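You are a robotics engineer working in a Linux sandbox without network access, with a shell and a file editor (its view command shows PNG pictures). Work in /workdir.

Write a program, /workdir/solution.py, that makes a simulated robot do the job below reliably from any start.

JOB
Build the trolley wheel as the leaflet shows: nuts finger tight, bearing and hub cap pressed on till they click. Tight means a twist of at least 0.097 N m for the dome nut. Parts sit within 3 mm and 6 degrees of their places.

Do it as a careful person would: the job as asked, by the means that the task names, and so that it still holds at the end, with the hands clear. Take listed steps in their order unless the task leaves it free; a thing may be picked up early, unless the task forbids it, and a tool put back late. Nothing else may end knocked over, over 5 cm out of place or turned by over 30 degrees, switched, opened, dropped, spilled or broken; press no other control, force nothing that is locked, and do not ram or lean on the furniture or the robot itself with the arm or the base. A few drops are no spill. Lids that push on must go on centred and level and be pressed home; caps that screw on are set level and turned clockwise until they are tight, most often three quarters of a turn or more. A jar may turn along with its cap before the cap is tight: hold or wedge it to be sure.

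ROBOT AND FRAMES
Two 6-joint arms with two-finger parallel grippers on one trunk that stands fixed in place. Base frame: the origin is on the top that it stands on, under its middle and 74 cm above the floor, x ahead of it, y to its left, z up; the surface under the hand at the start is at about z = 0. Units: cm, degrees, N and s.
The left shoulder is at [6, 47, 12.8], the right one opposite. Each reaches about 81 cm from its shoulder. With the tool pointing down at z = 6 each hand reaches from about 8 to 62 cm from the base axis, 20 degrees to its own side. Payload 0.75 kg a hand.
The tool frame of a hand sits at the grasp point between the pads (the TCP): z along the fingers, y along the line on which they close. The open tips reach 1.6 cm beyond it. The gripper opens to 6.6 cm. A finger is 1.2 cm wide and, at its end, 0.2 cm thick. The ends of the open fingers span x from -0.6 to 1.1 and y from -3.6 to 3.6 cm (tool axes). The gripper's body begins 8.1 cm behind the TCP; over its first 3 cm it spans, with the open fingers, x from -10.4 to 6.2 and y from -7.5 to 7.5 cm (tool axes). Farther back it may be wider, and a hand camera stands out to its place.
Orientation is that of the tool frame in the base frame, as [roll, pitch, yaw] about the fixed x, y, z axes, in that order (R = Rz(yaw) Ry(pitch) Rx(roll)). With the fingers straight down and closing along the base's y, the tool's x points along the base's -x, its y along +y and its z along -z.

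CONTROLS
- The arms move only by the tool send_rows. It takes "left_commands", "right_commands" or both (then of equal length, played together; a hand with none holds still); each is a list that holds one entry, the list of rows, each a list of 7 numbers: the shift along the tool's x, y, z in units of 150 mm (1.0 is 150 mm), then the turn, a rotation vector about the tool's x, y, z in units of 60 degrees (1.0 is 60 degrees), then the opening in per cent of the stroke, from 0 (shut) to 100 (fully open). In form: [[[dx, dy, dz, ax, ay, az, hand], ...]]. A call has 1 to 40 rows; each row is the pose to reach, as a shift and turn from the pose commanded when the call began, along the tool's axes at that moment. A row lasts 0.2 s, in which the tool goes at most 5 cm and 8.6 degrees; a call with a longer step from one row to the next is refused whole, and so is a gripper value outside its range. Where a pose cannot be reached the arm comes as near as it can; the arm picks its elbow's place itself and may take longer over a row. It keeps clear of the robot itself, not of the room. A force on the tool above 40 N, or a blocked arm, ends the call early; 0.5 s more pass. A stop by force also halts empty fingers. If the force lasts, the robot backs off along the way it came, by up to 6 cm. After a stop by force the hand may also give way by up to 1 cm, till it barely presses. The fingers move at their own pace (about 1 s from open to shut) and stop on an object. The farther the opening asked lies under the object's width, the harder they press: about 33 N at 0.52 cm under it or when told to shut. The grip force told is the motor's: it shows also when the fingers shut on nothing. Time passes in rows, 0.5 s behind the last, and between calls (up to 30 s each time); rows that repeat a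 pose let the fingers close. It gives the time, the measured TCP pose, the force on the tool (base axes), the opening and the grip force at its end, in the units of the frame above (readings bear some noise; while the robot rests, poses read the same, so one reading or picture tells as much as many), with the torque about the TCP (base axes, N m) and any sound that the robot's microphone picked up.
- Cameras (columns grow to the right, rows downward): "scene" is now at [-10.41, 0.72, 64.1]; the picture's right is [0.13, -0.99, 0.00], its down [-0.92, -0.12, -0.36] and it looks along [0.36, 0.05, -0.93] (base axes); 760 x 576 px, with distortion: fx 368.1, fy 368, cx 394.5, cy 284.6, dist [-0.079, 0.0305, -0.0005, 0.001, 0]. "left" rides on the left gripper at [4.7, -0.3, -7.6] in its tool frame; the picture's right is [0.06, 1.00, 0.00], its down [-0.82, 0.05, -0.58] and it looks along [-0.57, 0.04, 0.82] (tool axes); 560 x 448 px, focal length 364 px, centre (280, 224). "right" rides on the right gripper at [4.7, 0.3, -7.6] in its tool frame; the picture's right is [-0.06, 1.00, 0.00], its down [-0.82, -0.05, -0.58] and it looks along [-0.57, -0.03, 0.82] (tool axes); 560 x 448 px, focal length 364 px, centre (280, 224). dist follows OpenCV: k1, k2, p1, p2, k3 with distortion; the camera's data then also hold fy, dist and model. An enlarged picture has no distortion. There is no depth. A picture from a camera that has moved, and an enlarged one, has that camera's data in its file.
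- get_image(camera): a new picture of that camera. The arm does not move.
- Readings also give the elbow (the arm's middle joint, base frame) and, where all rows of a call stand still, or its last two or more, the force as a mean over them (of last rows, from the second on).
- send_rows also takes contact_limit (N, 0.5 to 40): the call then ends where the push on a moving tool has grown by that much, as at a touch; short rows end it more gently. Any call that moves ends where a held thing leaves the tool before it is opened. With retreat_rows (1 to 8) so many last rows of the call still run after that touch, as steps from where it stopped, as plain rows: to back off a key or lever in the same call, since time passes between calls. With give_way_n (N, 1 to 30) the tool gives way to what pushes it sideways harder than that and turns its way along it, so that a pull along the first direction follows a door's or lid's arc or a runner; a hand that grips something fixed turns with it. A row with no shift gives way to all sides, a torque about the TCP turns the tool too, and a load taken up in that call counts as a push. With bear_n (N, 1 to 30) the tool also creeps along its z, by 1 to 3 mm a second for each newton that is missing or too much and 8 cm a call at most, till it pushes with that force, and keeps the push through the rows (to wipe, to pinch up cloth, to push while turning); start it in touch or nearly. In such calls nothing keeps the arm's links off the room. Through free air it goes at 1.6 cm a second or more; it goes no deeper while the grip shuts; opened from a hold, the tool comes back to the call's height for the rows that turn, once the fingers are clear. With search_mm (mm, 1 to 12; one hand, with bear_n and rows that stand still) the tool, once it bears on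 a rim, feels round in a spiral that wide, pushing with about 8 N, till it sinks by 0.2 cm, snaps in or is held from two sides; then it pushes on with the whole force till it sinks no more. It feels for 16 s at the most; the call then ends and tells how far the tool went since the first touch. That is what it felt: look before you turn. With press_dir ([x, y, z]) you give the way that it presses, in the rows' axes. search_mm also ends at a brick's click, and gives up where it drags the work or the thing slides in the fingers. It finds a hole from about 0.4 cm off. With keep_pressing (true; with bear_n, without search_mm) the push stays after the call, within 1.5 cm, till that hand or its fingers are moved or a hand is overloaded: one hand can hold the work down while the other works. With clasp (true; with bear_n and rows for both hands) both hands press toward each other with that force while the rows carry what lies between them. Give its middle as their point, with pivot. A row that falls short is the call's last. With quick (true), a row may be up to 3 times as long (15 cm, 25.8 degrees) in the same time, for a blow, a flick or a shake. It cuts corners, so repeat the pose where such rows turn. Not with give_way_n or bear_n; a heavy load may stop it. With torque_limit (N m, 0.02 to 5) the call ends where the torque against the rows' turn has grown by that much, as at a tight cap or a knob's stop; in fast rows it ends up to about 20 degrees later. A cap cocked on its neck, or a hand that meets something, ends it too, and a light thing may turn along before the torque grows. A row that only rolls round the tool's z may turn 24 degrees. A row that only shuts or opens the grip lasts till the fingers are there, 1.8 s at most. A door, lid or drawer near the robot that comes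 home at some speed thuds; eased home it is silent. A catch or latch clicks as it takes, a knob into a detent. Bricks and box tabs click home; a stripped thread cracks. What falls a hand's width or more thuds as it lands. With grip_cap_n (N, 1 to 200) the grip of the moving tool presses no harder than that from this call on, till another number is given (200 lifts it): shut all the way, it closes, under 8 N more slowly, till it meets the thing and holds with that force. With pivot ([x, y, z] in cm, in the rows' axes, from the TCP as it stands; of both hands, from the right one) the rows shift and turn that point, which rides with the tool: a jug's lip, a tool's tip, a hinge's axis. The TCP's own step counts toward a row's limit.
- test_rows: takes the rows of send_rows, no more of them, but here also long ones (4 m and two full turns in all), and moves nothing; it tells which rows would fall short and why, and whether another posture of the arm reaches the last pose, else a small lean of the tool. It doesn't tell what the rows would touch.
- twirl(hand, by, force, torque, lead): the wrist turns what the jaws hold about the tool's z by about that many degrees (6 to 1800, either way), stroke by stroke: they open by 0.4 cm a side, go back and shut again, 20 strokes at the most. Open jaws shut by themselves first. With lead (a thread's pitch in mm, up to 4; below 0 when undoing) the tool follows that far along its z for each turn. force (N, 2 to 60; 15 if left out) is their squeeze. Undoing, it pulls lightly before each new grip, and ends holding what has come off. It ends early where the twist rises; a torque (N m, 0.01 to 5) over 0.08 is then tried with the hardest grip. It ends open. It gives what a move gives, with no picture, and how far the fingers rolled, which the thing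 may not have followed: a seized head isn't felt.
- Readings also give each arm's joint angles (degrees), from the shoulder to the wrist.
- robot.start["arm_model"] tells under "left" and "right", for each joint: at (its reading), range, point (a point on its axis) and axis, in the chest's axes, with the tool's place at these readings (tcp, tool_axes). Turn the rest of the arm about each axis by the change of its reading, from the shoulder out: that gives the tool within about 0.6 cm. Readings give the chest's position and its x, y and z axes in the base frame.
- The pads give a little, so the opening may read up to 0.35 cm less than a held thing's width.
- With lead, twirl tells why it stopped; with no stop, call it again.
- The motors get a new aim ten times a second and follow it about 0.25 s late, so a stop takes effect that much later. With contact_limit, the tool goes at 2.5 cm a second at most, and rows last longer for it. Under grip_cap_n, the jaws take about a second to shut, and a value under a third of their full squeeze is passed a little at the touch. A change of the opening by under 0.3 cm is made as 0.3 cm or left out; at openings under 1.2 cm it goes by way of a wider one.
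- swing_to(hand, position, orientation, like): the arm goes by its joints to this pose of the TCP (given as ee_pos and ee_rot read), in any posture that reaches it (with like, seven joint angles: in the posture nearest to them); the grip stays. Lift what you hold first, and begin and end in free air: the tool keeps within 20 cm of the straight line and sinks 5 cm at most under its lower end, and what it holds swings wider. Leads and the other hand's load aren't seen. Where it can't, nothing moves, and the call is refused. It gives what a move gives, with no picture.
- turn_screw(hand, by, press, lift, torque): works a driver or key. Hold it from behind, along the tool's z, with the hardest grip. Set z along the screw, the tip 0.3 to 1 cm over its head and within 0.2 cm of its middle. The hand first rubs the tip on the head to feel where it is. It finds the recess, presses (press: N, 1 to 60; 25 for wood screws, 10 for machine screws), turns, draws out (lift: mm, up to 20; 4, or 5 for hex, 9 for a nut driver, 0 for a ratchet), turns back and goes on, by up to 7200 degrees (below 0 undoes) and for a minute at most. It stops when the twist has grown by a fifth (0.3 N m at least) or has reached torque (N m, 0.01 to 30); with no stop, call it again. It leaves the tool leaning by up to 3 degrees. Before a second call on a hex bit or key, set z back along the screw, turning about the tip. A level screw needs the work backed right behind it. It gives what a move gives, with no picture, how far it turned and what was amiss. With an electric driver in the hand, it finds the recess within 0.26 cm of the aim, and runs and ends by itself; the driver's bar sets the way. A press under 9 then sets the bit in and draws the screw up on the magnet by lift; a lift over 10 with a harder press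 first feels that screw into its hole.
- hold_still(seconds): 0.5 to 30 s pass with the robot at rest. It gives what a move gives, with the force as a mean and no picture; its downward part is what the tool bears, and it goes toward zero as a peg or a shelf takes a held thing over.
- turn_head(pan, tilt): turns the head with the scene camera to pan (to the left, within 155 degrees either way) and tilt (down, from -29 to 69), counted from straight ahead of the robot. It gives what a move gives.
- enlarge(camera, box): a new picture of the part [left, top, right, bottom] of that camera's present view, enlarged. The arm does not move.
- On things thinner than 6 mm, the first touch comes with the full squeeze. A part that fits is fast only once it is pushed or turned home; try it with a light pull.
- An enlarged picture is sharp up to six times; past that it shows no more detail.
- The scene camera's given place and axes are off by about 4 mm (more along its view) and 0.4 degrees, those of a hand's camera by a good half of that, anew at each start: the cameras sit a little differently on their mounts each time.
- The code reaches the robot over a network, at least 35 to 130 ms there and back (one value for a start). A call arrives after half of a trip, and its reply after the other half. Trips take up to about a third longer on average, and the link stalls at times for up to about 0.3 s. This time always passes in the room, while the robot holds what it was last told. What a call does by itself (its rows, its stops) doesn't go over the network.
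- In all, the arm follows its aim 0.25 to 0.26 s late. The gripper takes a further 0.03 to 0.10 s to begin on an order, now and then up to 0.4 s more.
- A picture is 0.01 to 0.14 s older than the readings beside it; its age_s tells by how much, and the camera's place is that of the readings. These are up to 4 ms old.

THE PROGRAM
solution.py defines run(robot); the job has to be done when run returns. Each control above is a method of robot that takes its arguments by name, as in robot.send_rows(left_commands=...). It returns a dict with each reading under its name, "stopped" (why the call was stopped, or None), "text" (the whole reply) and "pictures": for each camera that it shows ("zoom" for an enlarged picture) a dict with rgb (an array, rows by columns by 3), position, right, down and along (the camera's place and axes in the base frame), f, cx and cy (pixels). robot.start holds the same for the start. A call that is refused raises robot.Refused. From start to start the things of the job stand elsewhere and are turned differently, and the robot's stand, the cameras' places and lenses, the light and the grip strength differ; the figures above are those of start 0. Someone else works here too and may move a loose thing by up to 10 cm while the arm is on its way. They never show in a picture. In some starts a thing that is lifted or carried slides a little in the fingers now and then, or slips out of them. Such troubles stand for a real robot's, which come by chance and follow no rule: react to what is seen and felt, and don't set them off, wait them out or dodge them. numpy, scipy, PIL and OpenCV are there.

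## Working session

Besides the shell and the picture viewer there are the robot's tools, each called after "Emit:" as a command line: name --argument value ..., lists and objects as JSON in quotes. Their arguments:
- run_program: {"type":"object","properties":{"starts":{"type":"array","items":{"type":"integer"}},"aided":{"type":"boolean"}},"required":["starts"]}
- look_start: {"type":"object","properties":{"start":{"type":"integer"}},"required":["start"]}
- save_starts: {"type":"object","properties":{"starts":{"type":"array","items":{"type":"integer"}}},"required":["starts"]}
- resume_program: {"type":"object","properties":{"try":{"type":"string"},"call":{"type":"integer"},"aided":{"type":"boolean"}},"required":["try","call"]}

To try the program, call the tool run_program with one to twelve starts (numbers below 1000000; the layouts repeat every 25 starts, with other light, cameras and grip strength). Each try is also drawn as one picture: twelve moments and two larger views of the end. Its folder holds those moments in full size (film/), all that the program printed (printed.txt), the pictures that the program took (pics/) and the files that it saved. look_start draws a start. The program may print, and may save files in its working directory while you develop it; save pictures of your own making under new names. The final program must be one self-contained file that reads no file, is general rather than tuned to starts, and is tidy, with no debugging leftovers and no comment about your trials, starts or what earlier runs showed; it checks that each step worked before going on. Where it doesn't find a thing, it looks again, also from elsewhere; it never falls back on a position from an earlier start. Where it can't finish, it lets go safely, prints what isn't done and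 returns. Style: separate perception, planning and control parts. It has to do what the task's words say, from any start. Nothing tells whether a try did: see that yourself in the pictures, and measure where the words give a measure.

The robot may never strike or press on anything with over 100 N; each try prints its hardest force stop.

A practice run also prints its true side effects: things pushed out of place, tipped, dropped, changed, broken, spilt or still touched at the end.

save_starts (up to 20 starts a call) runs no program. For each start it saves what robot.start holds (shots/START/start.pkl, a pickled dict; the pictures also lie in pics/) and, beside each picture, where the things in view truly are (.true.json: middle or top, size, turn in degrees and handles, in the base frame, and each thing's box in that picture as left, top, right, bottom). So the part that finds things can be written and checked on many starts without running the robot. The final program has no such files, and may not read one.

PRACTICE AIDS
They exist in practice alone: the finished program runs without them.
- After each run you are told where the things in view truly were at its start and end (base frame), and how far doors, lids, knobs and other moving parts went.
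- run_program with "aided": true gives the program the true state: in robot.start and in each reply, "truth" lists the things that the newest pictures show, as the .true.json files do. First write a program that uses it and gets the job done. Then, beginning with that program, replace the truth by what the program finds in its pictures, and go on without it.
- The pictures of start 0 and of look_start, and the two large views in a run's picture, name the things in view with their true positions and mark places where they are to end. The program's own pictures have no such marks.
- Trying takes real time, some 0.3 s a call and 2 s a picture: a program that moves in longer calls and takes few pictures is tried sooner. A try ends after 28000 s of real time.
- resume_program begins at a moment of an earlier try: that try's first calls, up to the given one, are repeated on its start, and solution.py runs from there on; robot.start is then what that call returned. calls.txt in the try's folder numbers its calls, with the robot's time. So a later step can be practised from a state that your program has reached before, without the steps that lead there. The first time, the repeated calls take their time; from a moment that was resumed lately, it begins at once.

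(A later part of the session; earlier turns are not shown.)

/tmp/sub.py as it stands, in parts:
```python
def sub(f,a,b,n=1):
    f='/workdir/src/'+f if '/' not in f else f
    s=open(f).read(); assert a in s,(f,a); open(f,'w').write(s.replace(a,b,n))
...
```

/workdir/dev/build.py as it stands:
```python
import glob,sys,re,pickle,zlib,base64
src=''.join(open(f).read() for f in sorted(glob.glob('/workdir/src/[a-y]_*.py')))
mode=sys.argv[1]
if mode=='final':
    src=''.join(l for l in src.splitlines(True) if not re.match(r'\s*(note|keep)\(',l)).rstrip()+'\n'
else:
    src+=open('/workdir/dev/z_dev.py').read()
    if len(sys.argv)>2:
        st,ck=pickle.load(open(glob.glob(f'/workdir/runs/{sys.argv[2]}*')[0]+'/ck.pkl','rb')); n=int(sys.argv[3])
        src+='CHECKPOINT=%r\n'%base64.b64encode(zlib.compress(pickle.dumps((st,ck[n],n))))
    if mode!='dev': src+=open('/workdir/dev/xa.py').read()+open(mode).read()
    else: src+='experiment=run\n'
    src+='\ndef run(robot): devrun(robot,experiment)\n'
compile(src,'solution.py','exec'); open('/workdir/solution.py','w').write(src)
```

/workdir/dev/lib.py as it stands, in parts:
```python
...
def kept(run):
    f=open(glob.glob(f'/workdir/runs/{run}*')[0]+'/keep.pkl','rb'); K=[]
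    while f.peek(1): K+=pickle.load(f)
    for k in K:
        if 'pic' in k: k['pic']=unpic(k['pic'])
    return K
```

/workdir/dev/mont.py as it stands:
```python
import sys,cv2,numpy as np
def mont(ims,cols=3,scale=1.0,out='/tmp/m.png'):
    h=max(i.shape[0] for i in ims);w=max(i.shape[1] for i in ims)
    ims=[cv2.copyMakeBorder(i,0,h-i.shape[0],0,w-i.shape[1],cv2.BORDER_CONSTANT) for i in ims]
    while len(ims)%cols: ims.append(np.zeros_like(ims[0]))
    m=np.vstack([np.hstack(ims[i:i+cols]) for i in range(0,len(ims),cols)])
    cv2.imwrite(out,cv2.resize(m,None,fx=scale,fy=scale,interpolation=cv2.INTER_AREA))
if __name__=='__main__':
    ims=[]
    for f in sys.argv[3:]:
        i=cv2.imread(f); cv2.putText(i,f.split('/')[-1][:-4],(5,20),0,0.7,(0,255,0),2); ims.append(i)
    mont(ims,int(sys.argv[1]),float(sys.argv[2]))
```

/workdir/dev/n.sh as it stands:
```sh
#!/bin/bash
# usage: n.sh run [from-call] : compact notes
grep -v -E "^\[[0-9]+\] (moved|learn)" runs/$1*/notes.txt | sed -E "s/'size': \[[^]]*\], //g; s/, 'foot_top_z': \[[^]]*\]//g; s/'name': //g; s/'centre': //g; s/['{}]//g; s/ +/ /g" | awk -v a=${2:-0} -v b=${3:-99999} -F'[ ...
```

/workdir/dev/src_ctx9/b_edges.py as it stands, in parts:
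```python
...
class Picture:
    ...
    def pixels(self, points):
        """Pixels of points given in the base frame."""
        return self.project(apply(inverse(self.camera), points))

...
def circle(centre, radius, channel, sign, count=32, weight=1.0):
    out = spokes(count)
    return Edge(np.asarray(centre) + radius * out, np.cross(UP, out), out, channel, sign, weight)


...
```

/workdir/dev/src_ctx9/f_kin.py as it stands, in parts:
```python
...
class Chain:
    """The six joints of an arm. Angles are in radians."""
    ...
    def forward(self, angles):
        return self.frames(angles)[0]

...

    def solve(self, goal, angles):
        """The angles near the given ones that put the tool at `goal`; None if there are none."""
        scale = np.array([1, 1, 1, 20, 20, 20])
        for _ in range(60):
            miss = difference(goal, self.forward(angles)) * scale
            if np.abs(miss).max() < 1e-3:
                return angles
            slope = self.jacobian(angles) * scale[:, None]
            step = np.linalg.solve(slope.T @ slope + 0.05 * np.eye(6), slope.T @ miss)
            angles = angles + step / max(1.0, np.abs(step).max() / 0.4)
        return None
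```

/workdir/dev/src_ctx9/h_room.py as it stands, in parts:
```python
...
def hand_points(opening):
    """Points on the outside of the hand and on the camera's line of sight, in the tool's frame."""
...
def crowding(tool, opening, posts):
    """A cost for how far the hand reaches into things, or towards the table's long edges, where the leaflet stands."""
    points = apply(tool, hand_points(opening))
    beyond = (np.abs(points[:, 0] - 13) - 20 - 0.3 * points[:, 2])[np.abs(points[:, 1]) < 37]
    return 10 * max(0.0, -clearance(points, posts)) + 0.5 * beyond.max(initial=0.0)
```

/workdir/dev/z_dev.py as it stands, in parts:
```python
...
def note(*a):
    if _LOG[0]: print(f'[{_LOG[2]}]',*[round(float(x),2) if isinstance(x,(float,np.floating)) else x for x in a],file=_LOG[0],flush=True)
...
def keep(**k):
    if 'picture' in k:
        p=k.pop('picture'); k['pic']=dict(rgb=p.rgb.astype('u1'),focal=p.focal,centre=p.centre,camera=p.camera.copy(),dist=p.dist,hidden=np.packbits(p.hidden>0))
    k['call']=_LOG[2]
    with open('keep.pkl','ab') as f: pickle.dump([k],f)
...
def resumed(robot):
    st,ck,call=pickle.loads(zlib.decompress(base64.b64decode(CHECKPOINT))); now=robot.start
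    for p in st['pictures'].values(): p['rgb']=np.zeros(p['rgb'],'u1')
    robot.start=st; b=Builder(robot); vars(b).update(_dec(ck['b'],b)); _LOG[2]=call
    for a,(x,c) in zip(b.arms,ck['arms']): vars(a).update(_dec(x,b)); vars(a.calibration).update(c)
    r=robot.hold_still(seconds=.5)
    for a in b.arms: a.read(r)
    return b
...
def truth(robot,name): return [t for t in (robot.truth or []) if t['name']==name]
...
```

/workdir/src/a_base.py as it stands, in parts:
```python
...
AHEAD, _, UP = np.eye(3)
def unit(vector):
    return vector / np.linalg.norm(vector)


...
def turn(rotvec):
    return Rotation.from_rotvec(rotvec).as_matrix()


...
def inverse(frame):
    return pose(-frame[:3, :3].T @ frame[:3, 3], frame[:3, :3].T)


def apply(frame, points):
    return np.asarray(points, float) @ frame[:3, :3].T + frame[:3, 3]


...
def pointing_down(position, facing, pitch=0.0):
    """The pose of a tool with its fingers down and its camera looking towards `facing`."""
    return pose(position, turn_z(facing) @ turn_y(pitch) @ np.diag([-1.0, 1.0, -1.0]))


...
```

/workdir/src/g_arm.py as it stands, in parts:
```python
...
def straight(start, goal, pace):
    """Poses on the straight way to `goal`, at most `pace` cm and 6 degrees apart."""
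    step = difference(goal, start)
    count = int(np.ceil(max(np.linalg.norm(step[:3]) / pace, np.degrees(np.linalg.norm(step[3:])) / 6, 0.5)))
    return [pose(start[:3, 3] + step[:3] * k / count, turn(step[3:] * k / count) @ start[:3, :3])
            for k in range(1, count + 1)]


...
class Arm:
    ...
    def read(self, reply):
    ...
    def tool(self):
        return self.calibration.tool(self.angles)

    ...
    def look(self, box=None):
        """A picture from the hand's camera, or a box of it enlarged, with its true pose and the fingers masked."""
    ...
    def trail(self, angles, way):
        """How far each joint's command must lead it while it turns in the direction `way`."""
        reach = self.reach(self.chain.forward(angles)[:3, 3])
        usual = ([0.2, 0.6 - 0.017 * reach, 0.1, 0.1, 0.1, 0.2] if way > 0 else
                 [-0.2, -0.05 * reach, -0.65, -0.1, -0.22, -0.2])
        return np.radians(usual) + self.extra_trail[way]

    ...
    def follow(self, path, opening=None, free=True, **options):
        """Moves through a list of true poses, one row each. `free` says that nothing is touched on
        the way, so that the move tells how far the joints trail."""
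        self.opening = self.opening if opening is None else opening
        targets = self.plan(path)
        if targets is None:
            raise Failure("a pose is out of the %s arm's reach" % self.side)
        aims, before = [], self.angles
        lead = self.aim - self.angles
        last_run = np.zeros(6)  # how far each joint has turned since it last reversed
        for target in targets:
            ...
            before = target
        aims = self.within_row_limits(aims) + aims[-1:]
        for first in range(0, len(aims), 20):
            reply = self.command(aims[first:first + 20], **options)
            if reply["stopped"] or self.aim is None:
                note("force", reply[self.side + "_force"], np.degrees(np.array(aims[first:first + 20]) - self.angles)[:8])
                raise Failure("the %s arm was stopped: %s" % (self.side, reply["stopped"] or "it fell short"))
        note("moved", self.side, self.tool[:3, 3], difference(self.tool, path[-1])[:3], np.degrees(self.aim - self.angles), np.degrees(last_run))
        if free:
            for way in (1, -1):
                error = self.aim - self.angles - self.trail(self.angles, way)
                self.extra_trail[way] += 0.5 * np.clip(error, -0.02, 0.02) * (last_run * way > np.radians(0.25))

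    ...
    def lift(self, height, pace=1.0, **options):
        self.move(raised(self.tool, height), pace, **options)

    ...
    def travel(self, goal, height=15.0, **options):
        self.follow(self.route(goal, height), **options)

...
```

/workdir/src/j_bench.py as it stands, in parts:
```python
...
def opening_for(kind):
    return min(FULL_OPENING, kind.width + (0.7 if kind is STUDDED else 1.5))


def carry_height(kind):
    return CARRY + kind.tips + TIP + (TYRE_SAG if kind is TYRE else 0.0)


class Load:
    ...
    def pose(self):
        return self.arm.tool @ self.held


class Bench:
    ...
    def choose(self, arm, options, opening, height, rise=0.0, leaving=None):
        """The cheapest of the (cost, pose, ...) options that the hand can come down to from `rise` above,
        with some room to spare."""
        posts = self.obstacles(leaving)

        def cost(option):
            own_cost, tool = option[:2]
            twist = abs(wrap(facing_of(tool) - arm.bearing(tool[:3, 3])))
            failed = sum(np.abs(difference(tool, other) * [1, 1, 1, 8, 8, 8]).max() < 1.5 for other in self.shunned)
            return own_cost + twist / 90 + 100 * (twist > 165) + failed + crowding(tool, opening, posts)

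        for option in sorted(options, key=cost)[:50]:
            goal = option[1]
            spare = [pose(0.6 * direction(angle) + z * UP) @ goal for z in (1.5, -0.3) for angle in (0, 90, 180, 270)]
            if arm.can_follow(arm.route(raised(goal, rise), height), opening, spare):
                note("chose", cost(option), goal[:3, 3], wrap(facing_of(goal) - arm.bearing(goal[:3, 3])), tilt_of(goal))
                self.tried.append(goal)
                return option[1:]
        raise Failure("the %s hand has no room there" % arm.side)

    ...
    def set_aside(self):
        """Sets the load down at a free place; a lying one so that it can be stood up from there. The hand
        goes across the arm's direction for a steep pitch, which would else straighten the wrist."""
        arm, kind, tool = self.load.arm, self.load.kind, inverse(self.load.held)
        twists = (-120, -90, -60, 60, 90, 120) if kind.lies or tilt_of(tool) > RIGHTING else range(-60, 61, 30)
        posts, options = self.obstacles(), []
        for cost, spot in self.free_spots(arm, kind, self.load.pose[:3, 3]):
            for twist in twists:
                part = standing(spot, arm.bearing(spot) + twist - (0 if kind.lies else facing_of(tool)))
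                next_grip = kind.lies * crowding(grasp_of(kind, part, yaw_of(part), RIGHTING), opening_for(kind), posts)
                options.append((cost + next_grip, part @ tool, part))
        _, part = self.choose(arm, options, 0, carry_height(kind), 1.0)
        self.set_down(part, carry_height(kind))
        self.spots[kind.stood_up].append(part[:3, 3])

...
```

```bash
cd /workdir && cat > /tmp/k.py <<'E'
exec(open('/workdir/dev/lib.py').read())
ims=[]
for k in kept('049_start14'):
    p=k['pic']; im=cv2.resize(np.clip(255*(p.rgb[...,::-1]/255)**.6,0,255).astype('u1'),None,fx=2,fy=2,interpolation=cv2.INTER_CUBIC)
    for u in p.pixels(apply(k['tool'],hand_points(6.6))): cv2.circle(im,tuple(int(v) for v in u*2),2,(0,255,0),-1)
    ims.append(im[200:760,260:860][::-1,::-1])
cv2.imwrite('/tmp/m.png',np.hstack(ims))
E
python3 /tmp/k.py
```

```text
(no output)
```

View /tmp/m.png

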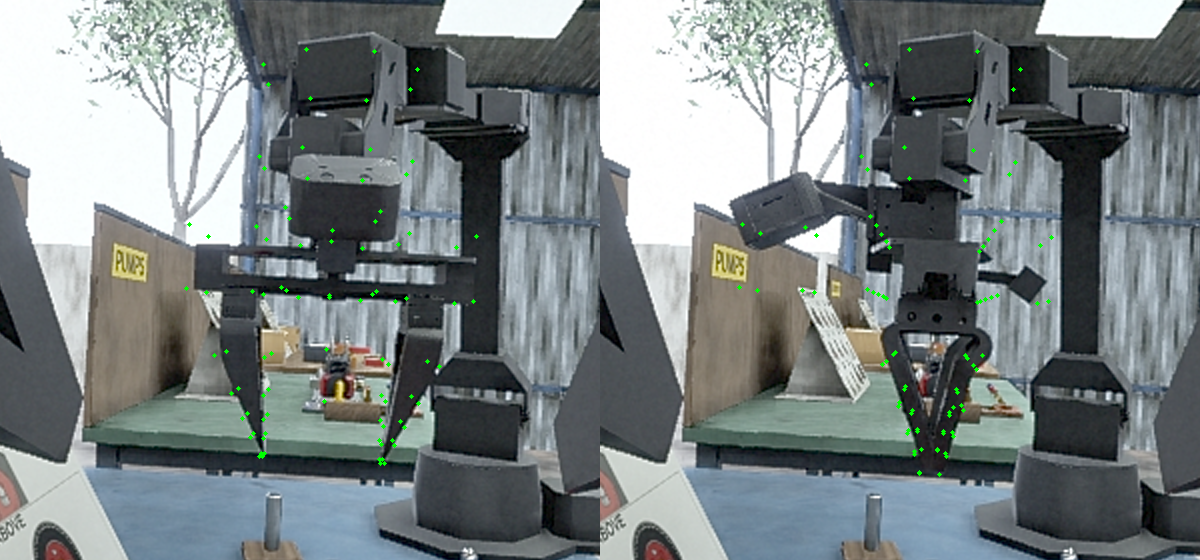

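```bash
cd /workdir && sed -n '62,80p' runs/048_start214/calls.txt | tr '\n' ';'; echo; sed -n '128,142p' runs/048_start239/calls.txt | tr '\n' ';'; ls runs/048_start239/film; cat > dev/x15.py <<'E'
def experiment(robot):
    b=resumed(robot); arm=b.arms[1]; l=b.arms[0]
    l.travel(pointing_down([10,-6,12],-50,-40),22)
    def shot():
        p=l.look(); keep(picture=p,tool=arm.tool); note(arm.tool[:3,3],[(t['centre'],t['tilt']) for t in truth(robot,'outer rim half')])
    shot()
    for k in range(5): arm.lift(-.5,free=False); shot()
E
python3 dev/build.py dev/x15.py 048_start214 66
```

```text
62 85.5 s send_rows;63 86.9 s send_rows;64 87.8 s swing_to;65 87.9 s test_rows;66 91.9 s send_rows;67 92.9 s send_rows;68 93.8 s send_rows;69 94.8 s send_rows;70 95.8 s send_rows;71 96.8 s send_rows;72 97.7 s send_rows;73 98.9 s send_rows;74 100.1 s send_rows;75 101.8 s send_rows;76 101.9 s test_rows;77 105.3 s send_rows;78 105.4 s enlarge;79 106.0 s enlarge;80 106.4 s test_rows;
128 170.3 s send_rows;129 171.7 s send_rows;130 172.6 s swing_to;131 172.7 s test_rows;132 176.7 s send_rows;133 177.7 s send_rows;134 178.6 s send_rows;135 179.6 s send_rows;136 180.6 s send_rows;137 181.5 s send_rows;138 182.5 s send_rows;139 183.5 s send_rows;140 184.7 s send_rows;141 186.4 s send_rows;142 186.5 s test_rows;00_0s.png
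01_12s.png
02_32s.png
03_45s.png
04_62s.png
05_82s.png
06_98s.png
07_117s.png
08_142s.png
09_161s.png
10_190s.png
11_220s.png
```

Emit:
resume_program --try "048_start214" --call 66 --aided true

```text
start 214: the program ran to its end; ended at 106 s after 14 calls; force stops 0; side effects: trolley nut3 is still touched; trolley outer is still touched; picture: runs/050_start214/film.png
truly, at the start (base frame, cm): studded rim half middle [13.1, 0.0, 3.0], turned -8.0 degrees; trolley tyre middle [14.4, 23.5, 2.5], turned -98.0 degrees; outer rim half middle [22.2, -15.6, 2.0], turned -80.0 degrees; spacer tube middle [26.4, -34.1, 3.4], turned -78.0 degrees; dome nut middle [1.3, -6.9, 0.9], turned -99.0 degrees; dome nut middle [-2.2, -19.0, 0.9], turned -102.0 degrees; dome nut middle [6.5, -30.8, 0.9], turned -78.0 degrees; dome nut middle [8.5, -35.8, 0.9], turned -87.0 degrees; wheel bearing middle [8.5, -20.2, 0.4], turned -56.0 degrees; hub cap middle [11.2, -28.7, 0.7], turned -83.0 degrees; peg block middle [26.4, -34.1, 1.2], turned -78.0 degrees; leaflet middle [46.0, -6.4, 13.3], turned -88.0 degrees
truly, at the end (base frame, cm): studded rim half middle [13.1, 0.0, 3.0], turned -8.0 degrees; trolley tyre middle [14.4, 23.5, 2.5], turned -98.0 degrees; outer rim half middle [22.2, -15.6, 2.0], turned -80.0 degrees; spacer tube middle [26.4, -34.1, 3.4], turned -78.0 degrees; dome nut middle [1.3, -6.9, 0.9], turned -99.0 degrees; dome nut middle [-2.2, -19.0, 0.9], turned -102.0 degrees; dome nut middle [6.5, -30.8, 0.9], turned -78.0 degrees; dome nut middle [22.1, -25.7, 0.9], turned -128.0 degrees; wheel bearing middle [8.5, -20.2, 0.4], turned -56.0 degrees; hub cap middle [11.2, -28.7, 0.7], turned -83.0 degrees; peg block middle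 [26.4, -34.1, 1.2], turned -78.0 degrees; leaflet middle [46.0, -6.4, 13.3], turned -88.0 degrees
```

```bash
cd /workdir && dev/n.sh 050_start214; cat > /tmp/k.py <<'E'
exec(open('/workdir/dev/lib.py').read())
ims=[]
K=kept('050_start214')
for k in (K[0],K[-1]):
    p=k['pic']; im=np.clip(255*(p.rgb[...,::-1]/255)**.7,0,255).astype('u1')
    ims.append(im[::-1,::-1])
cv2.imwrite('/tmp/m.png',np.hstack(ims))
E
python3 /tmp/k.py
```

```text
[70] [ 22.64 -25.14 3.95] [([22.2, -15.6, 2.0], 0)]
[72] [ 22.63 -25.17 3.48] [([22.2, -15.6, 2.0], 0)]
[74] [ 22.63 -25.19 2.95] [([22.2, -15.6, 2.0], 0)]
[76] [ 22.58 -25.24 2.42] [([22.2, -15.6, 2.0], 0)]
[78] [ 22.59 -25.24 1.92] [([22.2, -15.6, 2.0], 0)]
[80] [ 22.6 -25.26 1.72] [([22.2, -15.6, 2.0], 0)]
[80] real 22.1 cpu 0.58 MB 95
```

View /tmp/m.png

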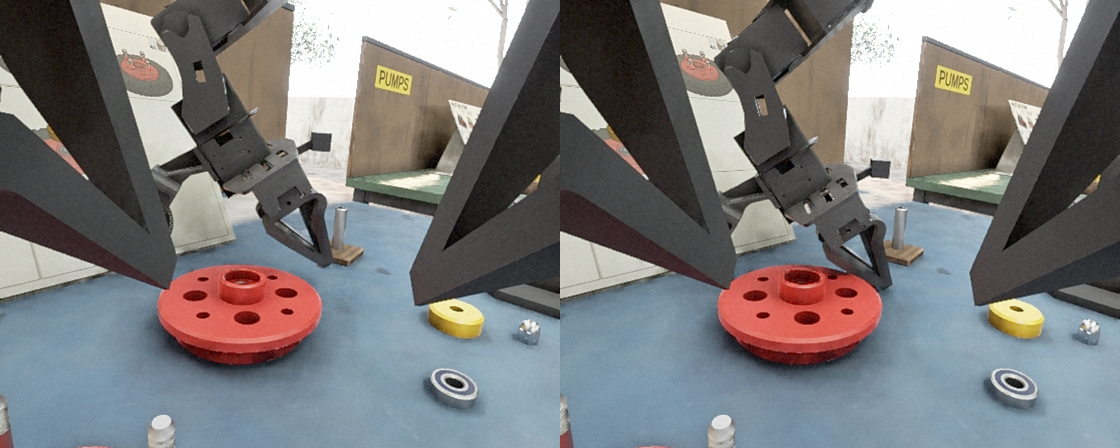

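```bash
cd /workdir && python3 - <<'E'
import sys; sys.path.insert(0,'dev')
from sub import *
sub('f_kin.py','''    def solve(self''','''    def wrist_bend(self, tool):
        """The degrees between forearm and fingers with the tool at a pose."""
        shoulder, elbow, wrist = self.points[[1, 2, 4]]
        span = apply(tool @ inverse(self.tool), wrist) - shoulder
        upper, fore, far = np.linalg.norm([elbow - shoulder, wrist - elbow, span], axis=1)
        dip = np.arccos(np.clip((fore ** 2 + far ** 2 - upper ** 2) / (2 * fore * far), -1, 1))
        return float(np.degrees(np.arccos(tool[:3, 2] @ turn(dip * unit(np.cross(UP, span))) @ unit(span))))

    def solve(self''')
sub('j_bench.py','''            return own_cost + twist / 90 + 100 * (twist > 165) + failed + crowding(tool, opening, posts)
''','''            awkward = twist / 90 + 100 * (twist > 165) + max(0.0, 20 - arm.chain.wrist_bend(tool)) / 4
            return own_cost + awkward + failed + crowding(tool, opening, posts)
''')
sub('j_bench.py','''        with some room to spare."""''','''        with some room to spare. A wrist that is twisted far or nearly straight costs more."""''')
sub('j_bench.py','_, part = self.choose(arm, options, 0, carry_height(kind), 1.0)','_, part = self.choose(arm, options, opening_for(kind), carry_height(kind), 1.0)')
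sub('g_arm.py','''        if free:
''','''        if free and abs(self.angles[4]) > np.radians(12):
''')
sub('g_arm.py','''the way, so that the move tells how far the joints trail."""''','''the way, so that the move tells how far the joints trail, unless it ends with the wrist straight."""''')
E
cat > /tmp/k.py <<'E'
exec(open('/workdir/dev/lib.py').read())
st,ck=pickle.load(open('runs/048_start289/ck.pkl','rb'))
c=Chain(st['arm_model']['right'],pose(st['chest position'],np.transpose(st['chest axes'])))
for n in range(40,150,10):
    a=ck[n]['arms'][1][0]['angles']; print(np.degrees(a[4]).round(1),round(c.wrist_bend(c.forward(a)),1))
E
python3 /tmp/k.py; python3 dev/build.py dev
```

```text
87.2 87.1
78.9 78.9
67.9 67.8
79.4 79.4
51.4 51.4
59.1 59.1
43.3 43.2
9.0 9.0
1.3 1.3
7.6 7.5
27.0 27.0
```

Emit:
run_program --starts '[212,213,214,215,216,217,218,219,220,221,222,223]' --aided true

```text
start 212: the program ran to its end; ended at 9 s after 6 calls; force stops 0; side effects: none; picture: runs/051_start212/film.png
truly, at the start (base frame, cm): studded rim half middle [20.5, -4.1, 3.0], turned -41.0 degrees; trolley tyre middle [23.6, 22.3, 2.5], turned -104.0 degrees; outer rim half middle [23.8, -22.7, 2.0], turned -51.0 degrees; spacer tube middle [20.5, -37.2, 3.4], turned -62.0 degrees; wheel bearing middle [2.7, -9.7, 0.4], turned -111.0 degrees; hub cap middle [5.3, -21.4, 0.7], turned -83.0 degrees; leaflet middle [49.4, 1.6, 13.3], turned -85.0 degrees; peg block middle [20.5, -37.2, 1.2], turned -62.0 degrees
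truly, at the end (base frame, cm): studded rim half middle [20.5, -4.1, 3.0], turned -41.0 degrees; trolley tyre middle [23.6, 22.3, 2.5], turned -104.0 degrees; outer rim half middle [23.8, -22.7, 2.0], turned -51.0 degrees; spacer tube middle [20.5, -37.2, 3.4], turned -62.0 degrees; wheel bearing middle [2.7, -9.7, 0.4], turned -111.0 degrees; hub cap middle [5.3, -21.4, 0.7], turned -83.0 degrees; peg block middle [20.5, -37.2, 1.2], turned -62.0 degrees
ng)
  File "solution.py", line 1340, in obstacles
    things.append((self.stage, self.wheel[:3, 3]))
                               ~~~~~~~~~~^^^^^^^
TypeError: 'NoneType' object is not subscriptable

start 213: the program ran to its end; ended at 1273 s after 999 calls; force stops 0; side effects: none; picture: runs/051_start213/film.png
truly, at the start (base frame, cm): studded rim half middle [21.4, -3.0, 3.0], turned -77.0 degrees; trolley tyre middle [16.9, 27.3, 2.5], turned -120.0 degrees; outer rim half middle [28.4, -20.0, 2.0], turned -49.0 degrees; spacer tube middle [36.7, -34.4, 3.4], turned -101.0 degrees; dome nut middle [8.8, -9.9, 0.9], turned -90.0 degrees; dome nut middle [-0.7, -19.7, 0.9], turned -127.0 degrees; dome nut middle [16.8, -31.8, 0.9], turned -63.0 degrees; dome nut middle [11.0, -35.8, 0.9], turned -116.0 degrees; wheel bearing middle [15.3, -20.2, 0.4], turned -125.0 degrees; hub cap middle [9.0, -20.4, 0.7], turned -121.0 degrees; peg block middle [36.7, -34.4, 1.2], turned -101.0 degrees
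truly, at the end (base frame, cm): studded rim half middle [21.5, -3.7, 3.0], turned -82.0 degrees; trolley tyre middle [21.6, -3.7, 2.6], turned -113.0 degrees; outer rim half middle [21.6, -3.7, 4.6], turned -82.0 degrees; spacer tube middle [21.5, -3.7, 3.3], turned -4.0 degrees; dome nut middle [20.9, 0.2, 6.1], turned 41.0 degrees; dome nut middle [17.6, -4.3, 6.1], turned 60.0 degrees; dome nut middle [25.4, -3.1, 6.1], turned 69.0 degrees; dome nut middle [22.1, -7.6, 6.1], turned -66.0 degrees; wheel bearing middle [21.6, -3.7, 6.2], turned -177.0 degrees; hub cap middle [21.6, -3.7, 6.2], turned -149.0 degrees; peg block middle [36.7, -34.4, 1.2], turned -101.0 degrees
The wheel is built.

start 214: the program ran to its end; ended at 1422 s after 1034 calls; force stops 0; side effects: none; picture: runs/051_start214/film.png
truly, at the start (base frame, cm): studded rim half middle [13.1, 0.0, 3.0], turned -8.0 degrees; trolley tyre middle [14.4, 23.5, 2.5], turned -98.0 degrees; outer rim half middle [22.2, -15.6, 2.0], turned -80.0 degrees; spacer tube middle [26.4, -34.1, 3.4], turned -78.0 degrees; dome nut middle [1.3, -6.9, 0.9], turned -99.0 degrees; dome nut middle [-2.2, -19.0, 0.9], turned -102.0 degrees; dome nut middle [6.5, -30.8, 0.9], turned -78.0 degrees; dome nut middle [8.5, -35.8, 0.9], turned -87.0 degrees; wheel bearing middle [8.5, -20.2, 0.4], turned -56.0 degrees; hub cap middle [11.2, -28.7, 0.7], turned -83.0 degrees; peg block middle [26.4, -34.1, 1.2], turned -78.0 degrees; leaflet middle [46.0, -6.4, 13.3], turned -88.0 degrees
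truly, at the end (base frame, cm): studded rim half middle [14.8, -1.6, 3.0], turned -9.0 degrees; trolley tyre middle [14.8, -1.6, 2.6], turned -102.0 degrees; outer rim half middle [14.8, -1.6, 4.6], turned -99.0 degrees; spacer tube middle [14.7, -1.6, 3.3], turned -75.0 degrees; dome nut middle [14.1, -5.4, 6.1], turned -55.0 degrees; dome nut middle [15.4, 2.3, 6.1], turned 36.0 degrees; dome nut middle [10.9, -0.9, 6.1], turned 56.0 degrees; dome nut middle [18.6, -2.2, 6.1], turned -54.0 degrees; wheel bearing middle [14.8, -1.6, 6.2], turned -17.0 degrees; hub cap middle [14.8, -1.6, 6.2], turned -33.0 degrees; peg block middle [26.4, -34.1, 1.2], turned -78.0 degrees
The wheel is built.

start 215: the program ran to its end; ended at 1176 s after 832 calls; force stops 0; side effects: none; picture: runs/051_start215/film.png
truly, at the start (base frame, cm): studded rim half middle [18.4, -0.6, 3.0], turned -67.0 degrees; trolley tyre middle [25.0, 29.4, 2.5], turned -88.0 degrees; outer rim half middle [22.5, -22.2, 2.0], turned -18.0 degrees; spacer tube middle [32.5, -35.5, 3.4], turned -64.0 degrees; dome nut middle [12.7, -16.0, 0.9], turned -108.0 degrees; dome nut middle [4.7, -17.9, 0.9], turned -87.0 degrees; dome nut middle [3.4, -14.3, 0.9], turned -101.0 degrees; dome nut middle [9.2, -24.4, 0.9], turned -129.0 degrees; wheel bearing middle [5.4, -7.2, 0.4], turned -56.0 degrees; hub cap middle [9.4, -32.3, 0.7], turned -75.0 degrees; leaflet middle [44.9, -8.0, 13.3], turned -90.0 degrees; peg block middle [32.5, -35.5, 1.2], turned -64.0 degrees
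truly, at the end (base frame, cm): studded rim half middle [18.5, -0.6, 3.0], turned -70.0 degrees; trolley tyre middle [18.5, -0.5, 2.6], turned 164.0 degrees; outer rim half middle [18.5, -0.5, 4.6], turned 20.0 degrees; spacer tube middle [18.6, -0.5, 3.3], turned 36.0 degrees; dome nut middle [14.8, -1.9, 6.1], turned 39.0 degrees; dome nut middle [19.8, -4.2, 6.1], turned 23.0 degrees; dome nut middle [17.1, 3.1, 6.1], turned 6.0 degrees; dome nut middle [22.1, 0.8, 6.1], turned -77.0 degrees; wheel bearing middle [18.5, -0.5, 6.2], turned 10.0 degrees; hub cap middle [18.5, -0.5, 6.2], turned -110.0 degrees; peg block middle [32.5, -35.5, 1.2], turned -64.0 degrees; leaflet middle [44.9, -8.0, 13.3], turned -90.0 degrees
The wheel is built.

start 216: the program ran to its end; ended at 1010 s after 711 calls; force stops 0; side effects: none; picture: runs/051_start216/film.png
truly, at the start (base frame, cm): studded rim half middle [17.6, 0.1, 3.0], turned -55.0 degrees; trolley tyre middle [10.1, 23.1, 2.5], turned -107.0 degrees; outer rim half middle [23.2, -21.3, 2.0], turned -46.0 degrees; spacer tube middle [21.2, -37.5, 3.4], turned -98.0 degrees; dome nut middle [-0.3, -11.8, 0.9], turned -87.0 degrees; dome nut middle [4.0, -17.8, 0.9], turned -108.0 degrees; dome nut middle [4.3, -27.3, 0.9], turned -79.0 degrees; dome nut middle [-0.5, -19.1, 0.9], turned -76.0 degrees; wheel bearing middle [8.5, -16.8, 0.4], turned -106.0 degrees; hub cap middle [10.2, -25.7, 0.7], turned -63.0 degrees; leaflet middle [48.1, 9.9, 13.3], turned -82.0 degrees; peg block middle [21.2, -37.5, 1.2], turned -98.0 degrees
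truly, at the end (base frame, cm): studded rim half middle [18.7, -1.4, 3.0], turned -57.0 degrees; trolley tyre middle [18.7, -1.3, 2.6], turned -152.0 degrees; outer rim half middle [18.7, -1.3, 4.6], turned -57.0 degrees; spacer tube middle [18.7, -1.4, 3.3], turned -49.0 degrees; dome nut middle [16.6, 1.9, 6.1], turned 138.0 degrees; dome nut middle [15.4, -3.5, 6.1], turned 126.0 degrees; dome nut middle [22.0, 0.7, 6.1], turned -12.0 degrees; dome nut middle [20.8, -4.7, 6.1], turned -60.0 degrees; wheel bearing middle [18.7, -1.3, 6.2], turned -116.0 degrees; hub cap middle [18.7, -1.3, 6.2], turned -66.0 degrees; peg block middle [21.1, -37.5, 1.2], turned -98.0 degrees; leaflet middle [48.1, 9.9, 13.3], turned -82.0 degrees
The wheel is built.

start 217: the program ran to its end; ended at 1174 s after 780 calls; force stops 0; side effects: none; picture: runs/051_start217/film.png
truly, at the start (base frame, cm): studded rim half middle [22.4, -1.2, 3.0], turned -68.0 degrees; trolley tyre middle [20.9, 27.1, 2.5], turned -56.0 degrees; outer rim half middle [32.3, -21.6, 2.0], turned -77.0 degrees; spacer tube middle [26.2, -33.5, 3.4], turned -68.0 degrees; dome nut middle [4.7, -5.5, 0.9], turned -75.0 degrees; dome nut middle [16.4, -27.1, 0.9], turned -110.0 degrees; dome nut middle [-0.6, -21.3, 0.9], turned -99.0 degrees; dome nut middle [9.0, -18.0, 0.9], turned -120.0 degrees; wheel bearing middle [12.5, -12.2, 0.4], turned -66.0 degrees; hub cap middle [18.7, -19.5, 0.7], turned -128.0 degrees; peg block middle [26.2, -33.5, 1.2], turned -68.0 degrees; leaflet middle [50.7, 10.5, 13.3], turned -91.0 degrees
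truly, at the end (base frame, cm): studded rim half middle [22.3, -2.0, 3.0], turned -71.0 degrees; trolley tyre middle [22.3, -2.0, 2.6], turned -48.0 degrees; outer rim half middle [22.4, -2.0, 4.6], turned -71.0 degrees; spacer tube middle [22.3, -2.0, 3.3], turned -47.0 degrees; dome nut middle [23.6, -5.7, 6.1], turned -132.0 degrees; dome nut middle [26.0, -0.7, 6.1], turned -27.0 degrees; dome nut middle [18.6, -3.2, 6.1], turned 126.0 degrees; dome nut middle [21.1, 1.7, 6.1], turned 38.0 degrees; wheel bearing middle [22.4, -2.0, 6.2], turned -81.0 degrees; hub cap middle [22.4, -2.0, 6.2], turned -129.0 degrees; peg block middle [26.2, -33.5, 1.2], turned -68.0 degrees; leaflet middle [50.7, 10.5, 13.3], turned -91.0 degrees
The wheel is built.

start 218: the program ran to its end; ended at 1034 s after 696 calls; force stops 0; side effects: none; picture: runs/051_start218/film.png
truly, at the start (base frame, cm): studded rim half middle [21.0, 1.2, 3.0], turned -69.0 degrees; trolley tyre middle [26.3, 25.8, 2.5], turned -92.0 degrees; outer rim half middle [25.3, -19.1, 2.0], turned -65.0 degrees; spacer tube middle [19.2, -34.9, 3.4], turned -114.0 degrees; dome nut middle [7.4, -11.5, 0.9], turned -108.0 degrees; dome nut middle [3.1, -21.1, 0.9], turned -98.0 degrees; dome nut middle [8.9, -23.6, 0.9], turned -122.0 degrees; dome nut middle [-1.3, -27.0, 0.9], turned -56.0 degrees; wheel bearing middle [8.8, -19.6, 0.4], turned -77.0 degrees; hub cap middle [10.1, -30.9, 0.7], turned -110.0 degrees; peg block middle [19.2, -34.9, 1.2], turned -114.0 degrees
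truly, at the end (base frame, cm): studded rim half middle [21.0, 0.5, 3.0], turned -73.0 degrees; trolley tyre middle [21.0, 0.5, 2.6], turned -132.0 degrees; outer rim half middle [21.0, 0.5, 4.6], turned -72.0 degrees; spacer tube middle [21.0, 0.5, 3.3], turned -109.0 degrees; dome nut middle [22.1, -3.2, 6.1], turned 17.0 degrees; dome nut middle [19.8, 4.3, 6.1], turned 64.0 degrees; dome nut middle [17.2, -0.6, 6.1], turned 125.0 degrees; dome nut middle [24.7, 1.7, 6.1], turned -27.0 degrees; wheel bearing middle [21.0, 0.5, 6.2], turned 119.0 degrees; hub cap middle [21.0, 0.5, 6.2], turned -121.0 degrees; peg block middle [19.2, -34.9, 1.2], turned -114.0 degrees
The wheel is built.

start 219: the program ran to its end; ended at 1113 s after 796 calls; force stops 0; side effects: none; picture: runs/051_start219/film.png
truly, at the start (base frame, cm): studded rim half middle [15.4, 4.2, 3.0], turned -57.0 degrees; trolley tyre middle [12.4, 24.9, 2.5], turned -95.0 degrees; outer rim half middle [32.5, -21.7, 2.0], turned -33.0 degrees; spacer tube middle [19.5, -28.4, 3.4], turned -115.0 degrees; dome nut middle [12.1, -19.1, 0.9], turned -71.0 degrees; dome nut middle [-0.3, -9.3, 0.9], turned -107.0 degrees; dome nut middle [0.7, -25.7, 0.9], turned -79.0 degrees; dome nut middle [3.4, -22.1, 0.9], turned -59.0 degrees; wheel bearing middle [16.5, -20.4, 0.4], turned -87.0 degrees; hub cap middle [0.0, -16.8, 0.7], turned -58.0 degrees; peg block middle [19.5, -28.4, 1.2], turned -115.0 degrees
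truly, at the end (base frame, cm): studded rim half middle [16.1, 2.9, 3.0], turned -59.0 degrees; trolley tyre middle [16.1, 3.0, 2.6], turned -140.0 degrees; outer rim half middle [16.2, 2.9, 4.6], turned -59.0 degrees; spacer tube middle [16.1, 2.9, 3.3], turned -89.0 degrees; dome nut middle [12.8, 0.9, 6.1], turned -176.0 degrees; dome nut middle [18.1, -0.4, 6.1], turned -59.0 degrees; dome nut middle [19.4, 4.9, 6.1], turned -12.0 degrees; dome nut middle [14.0, 6.2, 6.1], turned 79.0 degrees; wheel bearing middle [16.2, 2.9, 6.2], turned -78.0 degrees; hub cap middle [16.2, 2.9, 6.2], turned -83.0 degrees; peg block middle [19.5, -28.4, 1.2], turned -115.0 degrees
The wheel is built.

start 220: the program ran to its end; ended at 1261 s after 961 calls; force stops 0; side effects: none; picture: runs/051_start220/film.png
truly, at the start (base frame, cm): studded rim half middle [20.2, -4.1, 3.0], turned -62.0 degrees; trolley tyre middle [20.4, 23.5, 2.5], turned -58.0 degrees; outer rim half middle [23.6, -22.4, 2.0], turned -50.0 degrees; spacer tube middle [20.0, -39.0, 3.4], turned -74.0 degrees; dome nut middle [6.2, -11.0, 0.9], turned -64.0 degrees; dome nut middle [0.7, -10.2, 0.9], turned -67.0 degrees; dome nut middle [7.4, -19.7, 0.9], turned -97.0 degrees; dome nut middle [12.4, -37.0, 0.9], turned -73.0 degrees; wheel bearing middle [11.2, -21.0, 0.4], turned -95.0 degrees; hub cap middle [10.1, -31.0, 0.7], turned -79.0 degrees; peg block middle [20.0, -39.0, 1.2], turned -74.0 degrees; leaflet middle [48.4, -4.7, 13.3], turned -93.0 degrees
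truly, at the end (base frame, cm): studded rim half middle [20.1, -4.0, 3.0], turned -63.0 degrees; trolley tyre middle [20.1, -4.0, 2.6], turned -34.0 degrees; outer rim half middle [20.2, -3.9, 4.6], turned -63.0 degrees; spacer tube middle [20.2, -3.9, 3.3], turned -43.0 degrees; dome nut middle [16.6, -5.8, 6.1], turned -10.0 degrees; dome nut middle [18.4, -0.5, 6.1], turned -76.0 degrees; dome nut middle [23.6, -2.3, 6.1], turned 12.0 degrees; dome nut middle [21.9, -7.5, 6.1], turned -4.0 degrees; wheel bearing middle [20.2, -3.9, 6.2], turned -103.0 degrees; hub cap middle [20.2, -3.9, 6.2], turned -84.0 degrees; peg block middle [19.9, -39.0, 1.2], turned -74.0 degrees
The wheel is built.

start 221: the program ran to its end; ended at 1083 s after 714 calls; force stops 0; side effects: none; picture: runs/051_start221/film.png
truly, at the start (base frame, cm): studded rim half middle [18.4, -4.2, 3.0], turned -67.0 degrees; trolley tyre middle [18.9, 21.9, 2.5], turned -96.0 degrees; outer rim half middle [24.9, -21.7, 2.0], turned -40.0 degrees; spacer tube middle [28.7, -36.5, 3.4], turned -126.0 degrees; dome nut middle [4.2, -13.8, 0.9], turned -60.0 degrees; dome nut middle [-0.9, -13.3, 0.9], turned -76.0 degrees; dome nut middle [12.5, -24.2, 0.9], turned -68.0 degrees; dome nut middle [2.9, -27.0, 0.9], turned -80.0 degrees; wheel bearing middle [8.4, -17.4, 0.4], turned -110.0 degrees; hub cap middle [7.4, -26.5, 0.7], turned -85.0 degrees; peg block middle [28.7, -36.5, 1.2], turned -126.0 degrees
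truly, at the end (base frame, cm): studded rim half middle [17.9, -4.4, 3.0], turned -71.0 degrees; trolley tyre middle [17.9, -4.4, 2.6], turned -78.0 degrees; outer rim half middle [17.9, -4.4, 4.6], turned 20.0 degrees; spacer tube middle [17.9, -4.4, 3.3], turned -47.0 degrees; dome nut middle [16.6, -0.7, 6.1], turned 96.0 degrees; dome nut middle [19.2, -8.1, 6.1], turned 82.0 degrees; dome nut middle [21.6, -3.1, 6.1], turned 81.0 degrees; dome nut middle [14.2, -5.7, 6.1], turned 38.0 degrees; wheel bearing middle [17.9, -4.4, 6.2], turned -150.0 degrees; hub cap middle [17.9, -4.4, 6.2], turned -107.0 degrees; peg block middle [28.7, -36.5, 1.2], turned -126.0 degrees
The wheel is built.

start 222: the program ran to its end; ended at 1405 s after 987 calls; force stops 0; side effects: none; picture: runs/051_start222/film.png
truly, at the start (base frame, cm): studded rim half middle [18.7, 3.1, 3.0], turned -64.0 degrees; trolley tyre middle [14.5, 26.3, 2.5], turned -68.0 degrees; outer rim half middle [27.8, -15.2, 2.0], turned -53.0 degrees; spacer tube middle [31.3, -28.8, 3.4], turned -97.0 degrees; dome nut middle [12.4, -15.3, 0.9], turned -74.0 degrees; dome nut middle [13.3, -8.8, 0.9], turned -80.0 degrees; dome nut middle [1.8, -13.1, 0.9], turned -100.0 degrees; dome nut middle [6.9, -18.6, 0.9], turned -62.0 degrees; wheel bearing middle [12.0, -23.3, 0.4], turned -128.0 degrees; hub cap middle [7.8, -31.3, 0.7], turned -126.0 degrees; peg block middle [31.3, -28.8, 1.2], turned -97.0 degrees
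truly, at the end (base frame, cm): studded rim half middle [18.7, 2.5, 3.0], turned -64.0 degrees; trolley tyre middle [18.7, 2.5, 2.6], turned -23.0 degrees; outer rim half middle [18.7, 2.5, 4.6], turned -64.0 degrees; spacer tube middle [18.7, 2.5, 3.3], turned -83.0 degrees; dome nut middle [15.2, 0.8, 6.1], turned 45.0 degrees; dome nut middle [20.4, -1.0, 6.1], turned -62.0 degrees; dome nut middle [17.0, 6.0, 6.1], turned -19.0 degrees; dome nut middle [22.2, 4.2, 6.1], turned 43.0 degrees; wheel bearing middle [18.7, 2.5, 6.2], turned -46.0 degrees; hub cap middle [18.7, 2.5, 6.2], turned -137.0 degrees; peg block middle [31.3, -28.8, 1.2], turned -97.0 degrees
The wheel is built.

start 223: the program ran to its end; ended at 1252 s after 894 calls; force stops 0; side effects: none; picture: runs/051_start223/film.png
truly, at the start (base frame, cm): studded rim half middle [21.3, -1.9, 3.0], turned -9.0 degrees; trolley tyre middle [8.3, 20.7, 2.5], turned -88.0 degrees; outer rim half middle [25.6, -21.0, 2.0], turned -67.0 degrees; spacer tube middle [31.2, -34.9, 3.4], turned -90.0 degrees; dome nut middle [12.7, -21.9, 0.9], turned -100.0 degrees; dome nut middle [0.3, -19.0, 0.9], turned -60.0 degrees; dome nut middle [12.4, -17.2, 0.9], turned -94.0 degrees; dome nut middle [3.1, -24.5, 0.9], turned -78.0 degrees; wheel bearing middle [7.4, -12.2, 0.4], turned -88.0 degrees; hub cap middle [8.2, -30.1, 0.7], turned -107.0 degrees; leaflet middle [48.4, -5.2, 13.3], turned -93.0 degrees; peg block middle [31.2, -34.9, 1.2], turned -90.0 degrees
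truly, at the end (base frame, cm): studded rim half middle [21.0, -1.7, 3.0], turned -15.0 degrees; trolley tyre middle [21.0, -1.6, 2.6], turned -92.0 degrees; outer rim half middle [21.0, -1.6, 4.6], turned -15.0 degrees; spacer tube middle [21.1, -1.6, 3.3], turned -24.0 degrees; dome nut middle [24.8, -2.7, 6.1], turned -54.0 degrees; dome nut middle [20.0, -5.4, 6.1], turned 16.0 degrees; dome nut middle [22.1, 2.1, 6.1], turned 33.0 degrees; dome nut middle [17.3, -0.6, 6.1], turned 122.0 degrees; wheel bearing middle [21.0, -1.6, 6.2], turned 113.0 degrees; hub cap middle [21.0, -1.6, 6.2], turned -160.0 degrees; peg block middle [31.2, -35.0, 1.2], turned -90.0 degrees
The wheel is built.
```

```bash
cd /workdir && for d in runs/051*; do echo "== $d $(cat $d/printed.txt | cut -c1-100)"; W=150 dev/n.sh $(basename $d) | grep -E "FAILURE|touched|REFUSED|Error"; done
```

```text
== runs/051_start212 ng)
  File "solution.py", line 1340, in obstacles
    things.append((self.stage, self.wheel[:3, 3]))
                               ~~~~~~~~~~^^^^^^^
TypeError: 'NoneType' object is not subscriptable
TypeError: NoneType object is not subscriptable
== runs/051_start213 The wheel is built.
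[856] FAILURE the bearing lay cocked on the hub
== runs/051_start214 The wheel is built.
== runs/051_start215 The wheel is built.
[692] FAILURE the bearing lay cocked on the hub
== runs/051_start216 The wheel is built.
== runs/051_start217 The wheel is built.
== runs/051_start218 The wheel is built.
[556] FAILURE the right arm was stopped: stopped in row 10 (right hand): the held thing left the tool; the commanded pose is now the measured one
== runs/051_start219 The wheel is built.
== runs/051_start220 The wheel is built.
== runs/051_start221 The wheel is built.
[588] FAILURE the bearing lay cocked on the hub
== runs/051_start222 The wheel is built.
[63] FAILURE the tyre does not show in the hand
[394] FAILURE the dome nut is no longer where it was
[808] FAILURE the bearing lay cocked on the hub
== runs/051_start223 The wheel is built.
[52] FAILURE the tyre is no longer where it was
[745] FAILURE the bearing lay cocked on the hub
```

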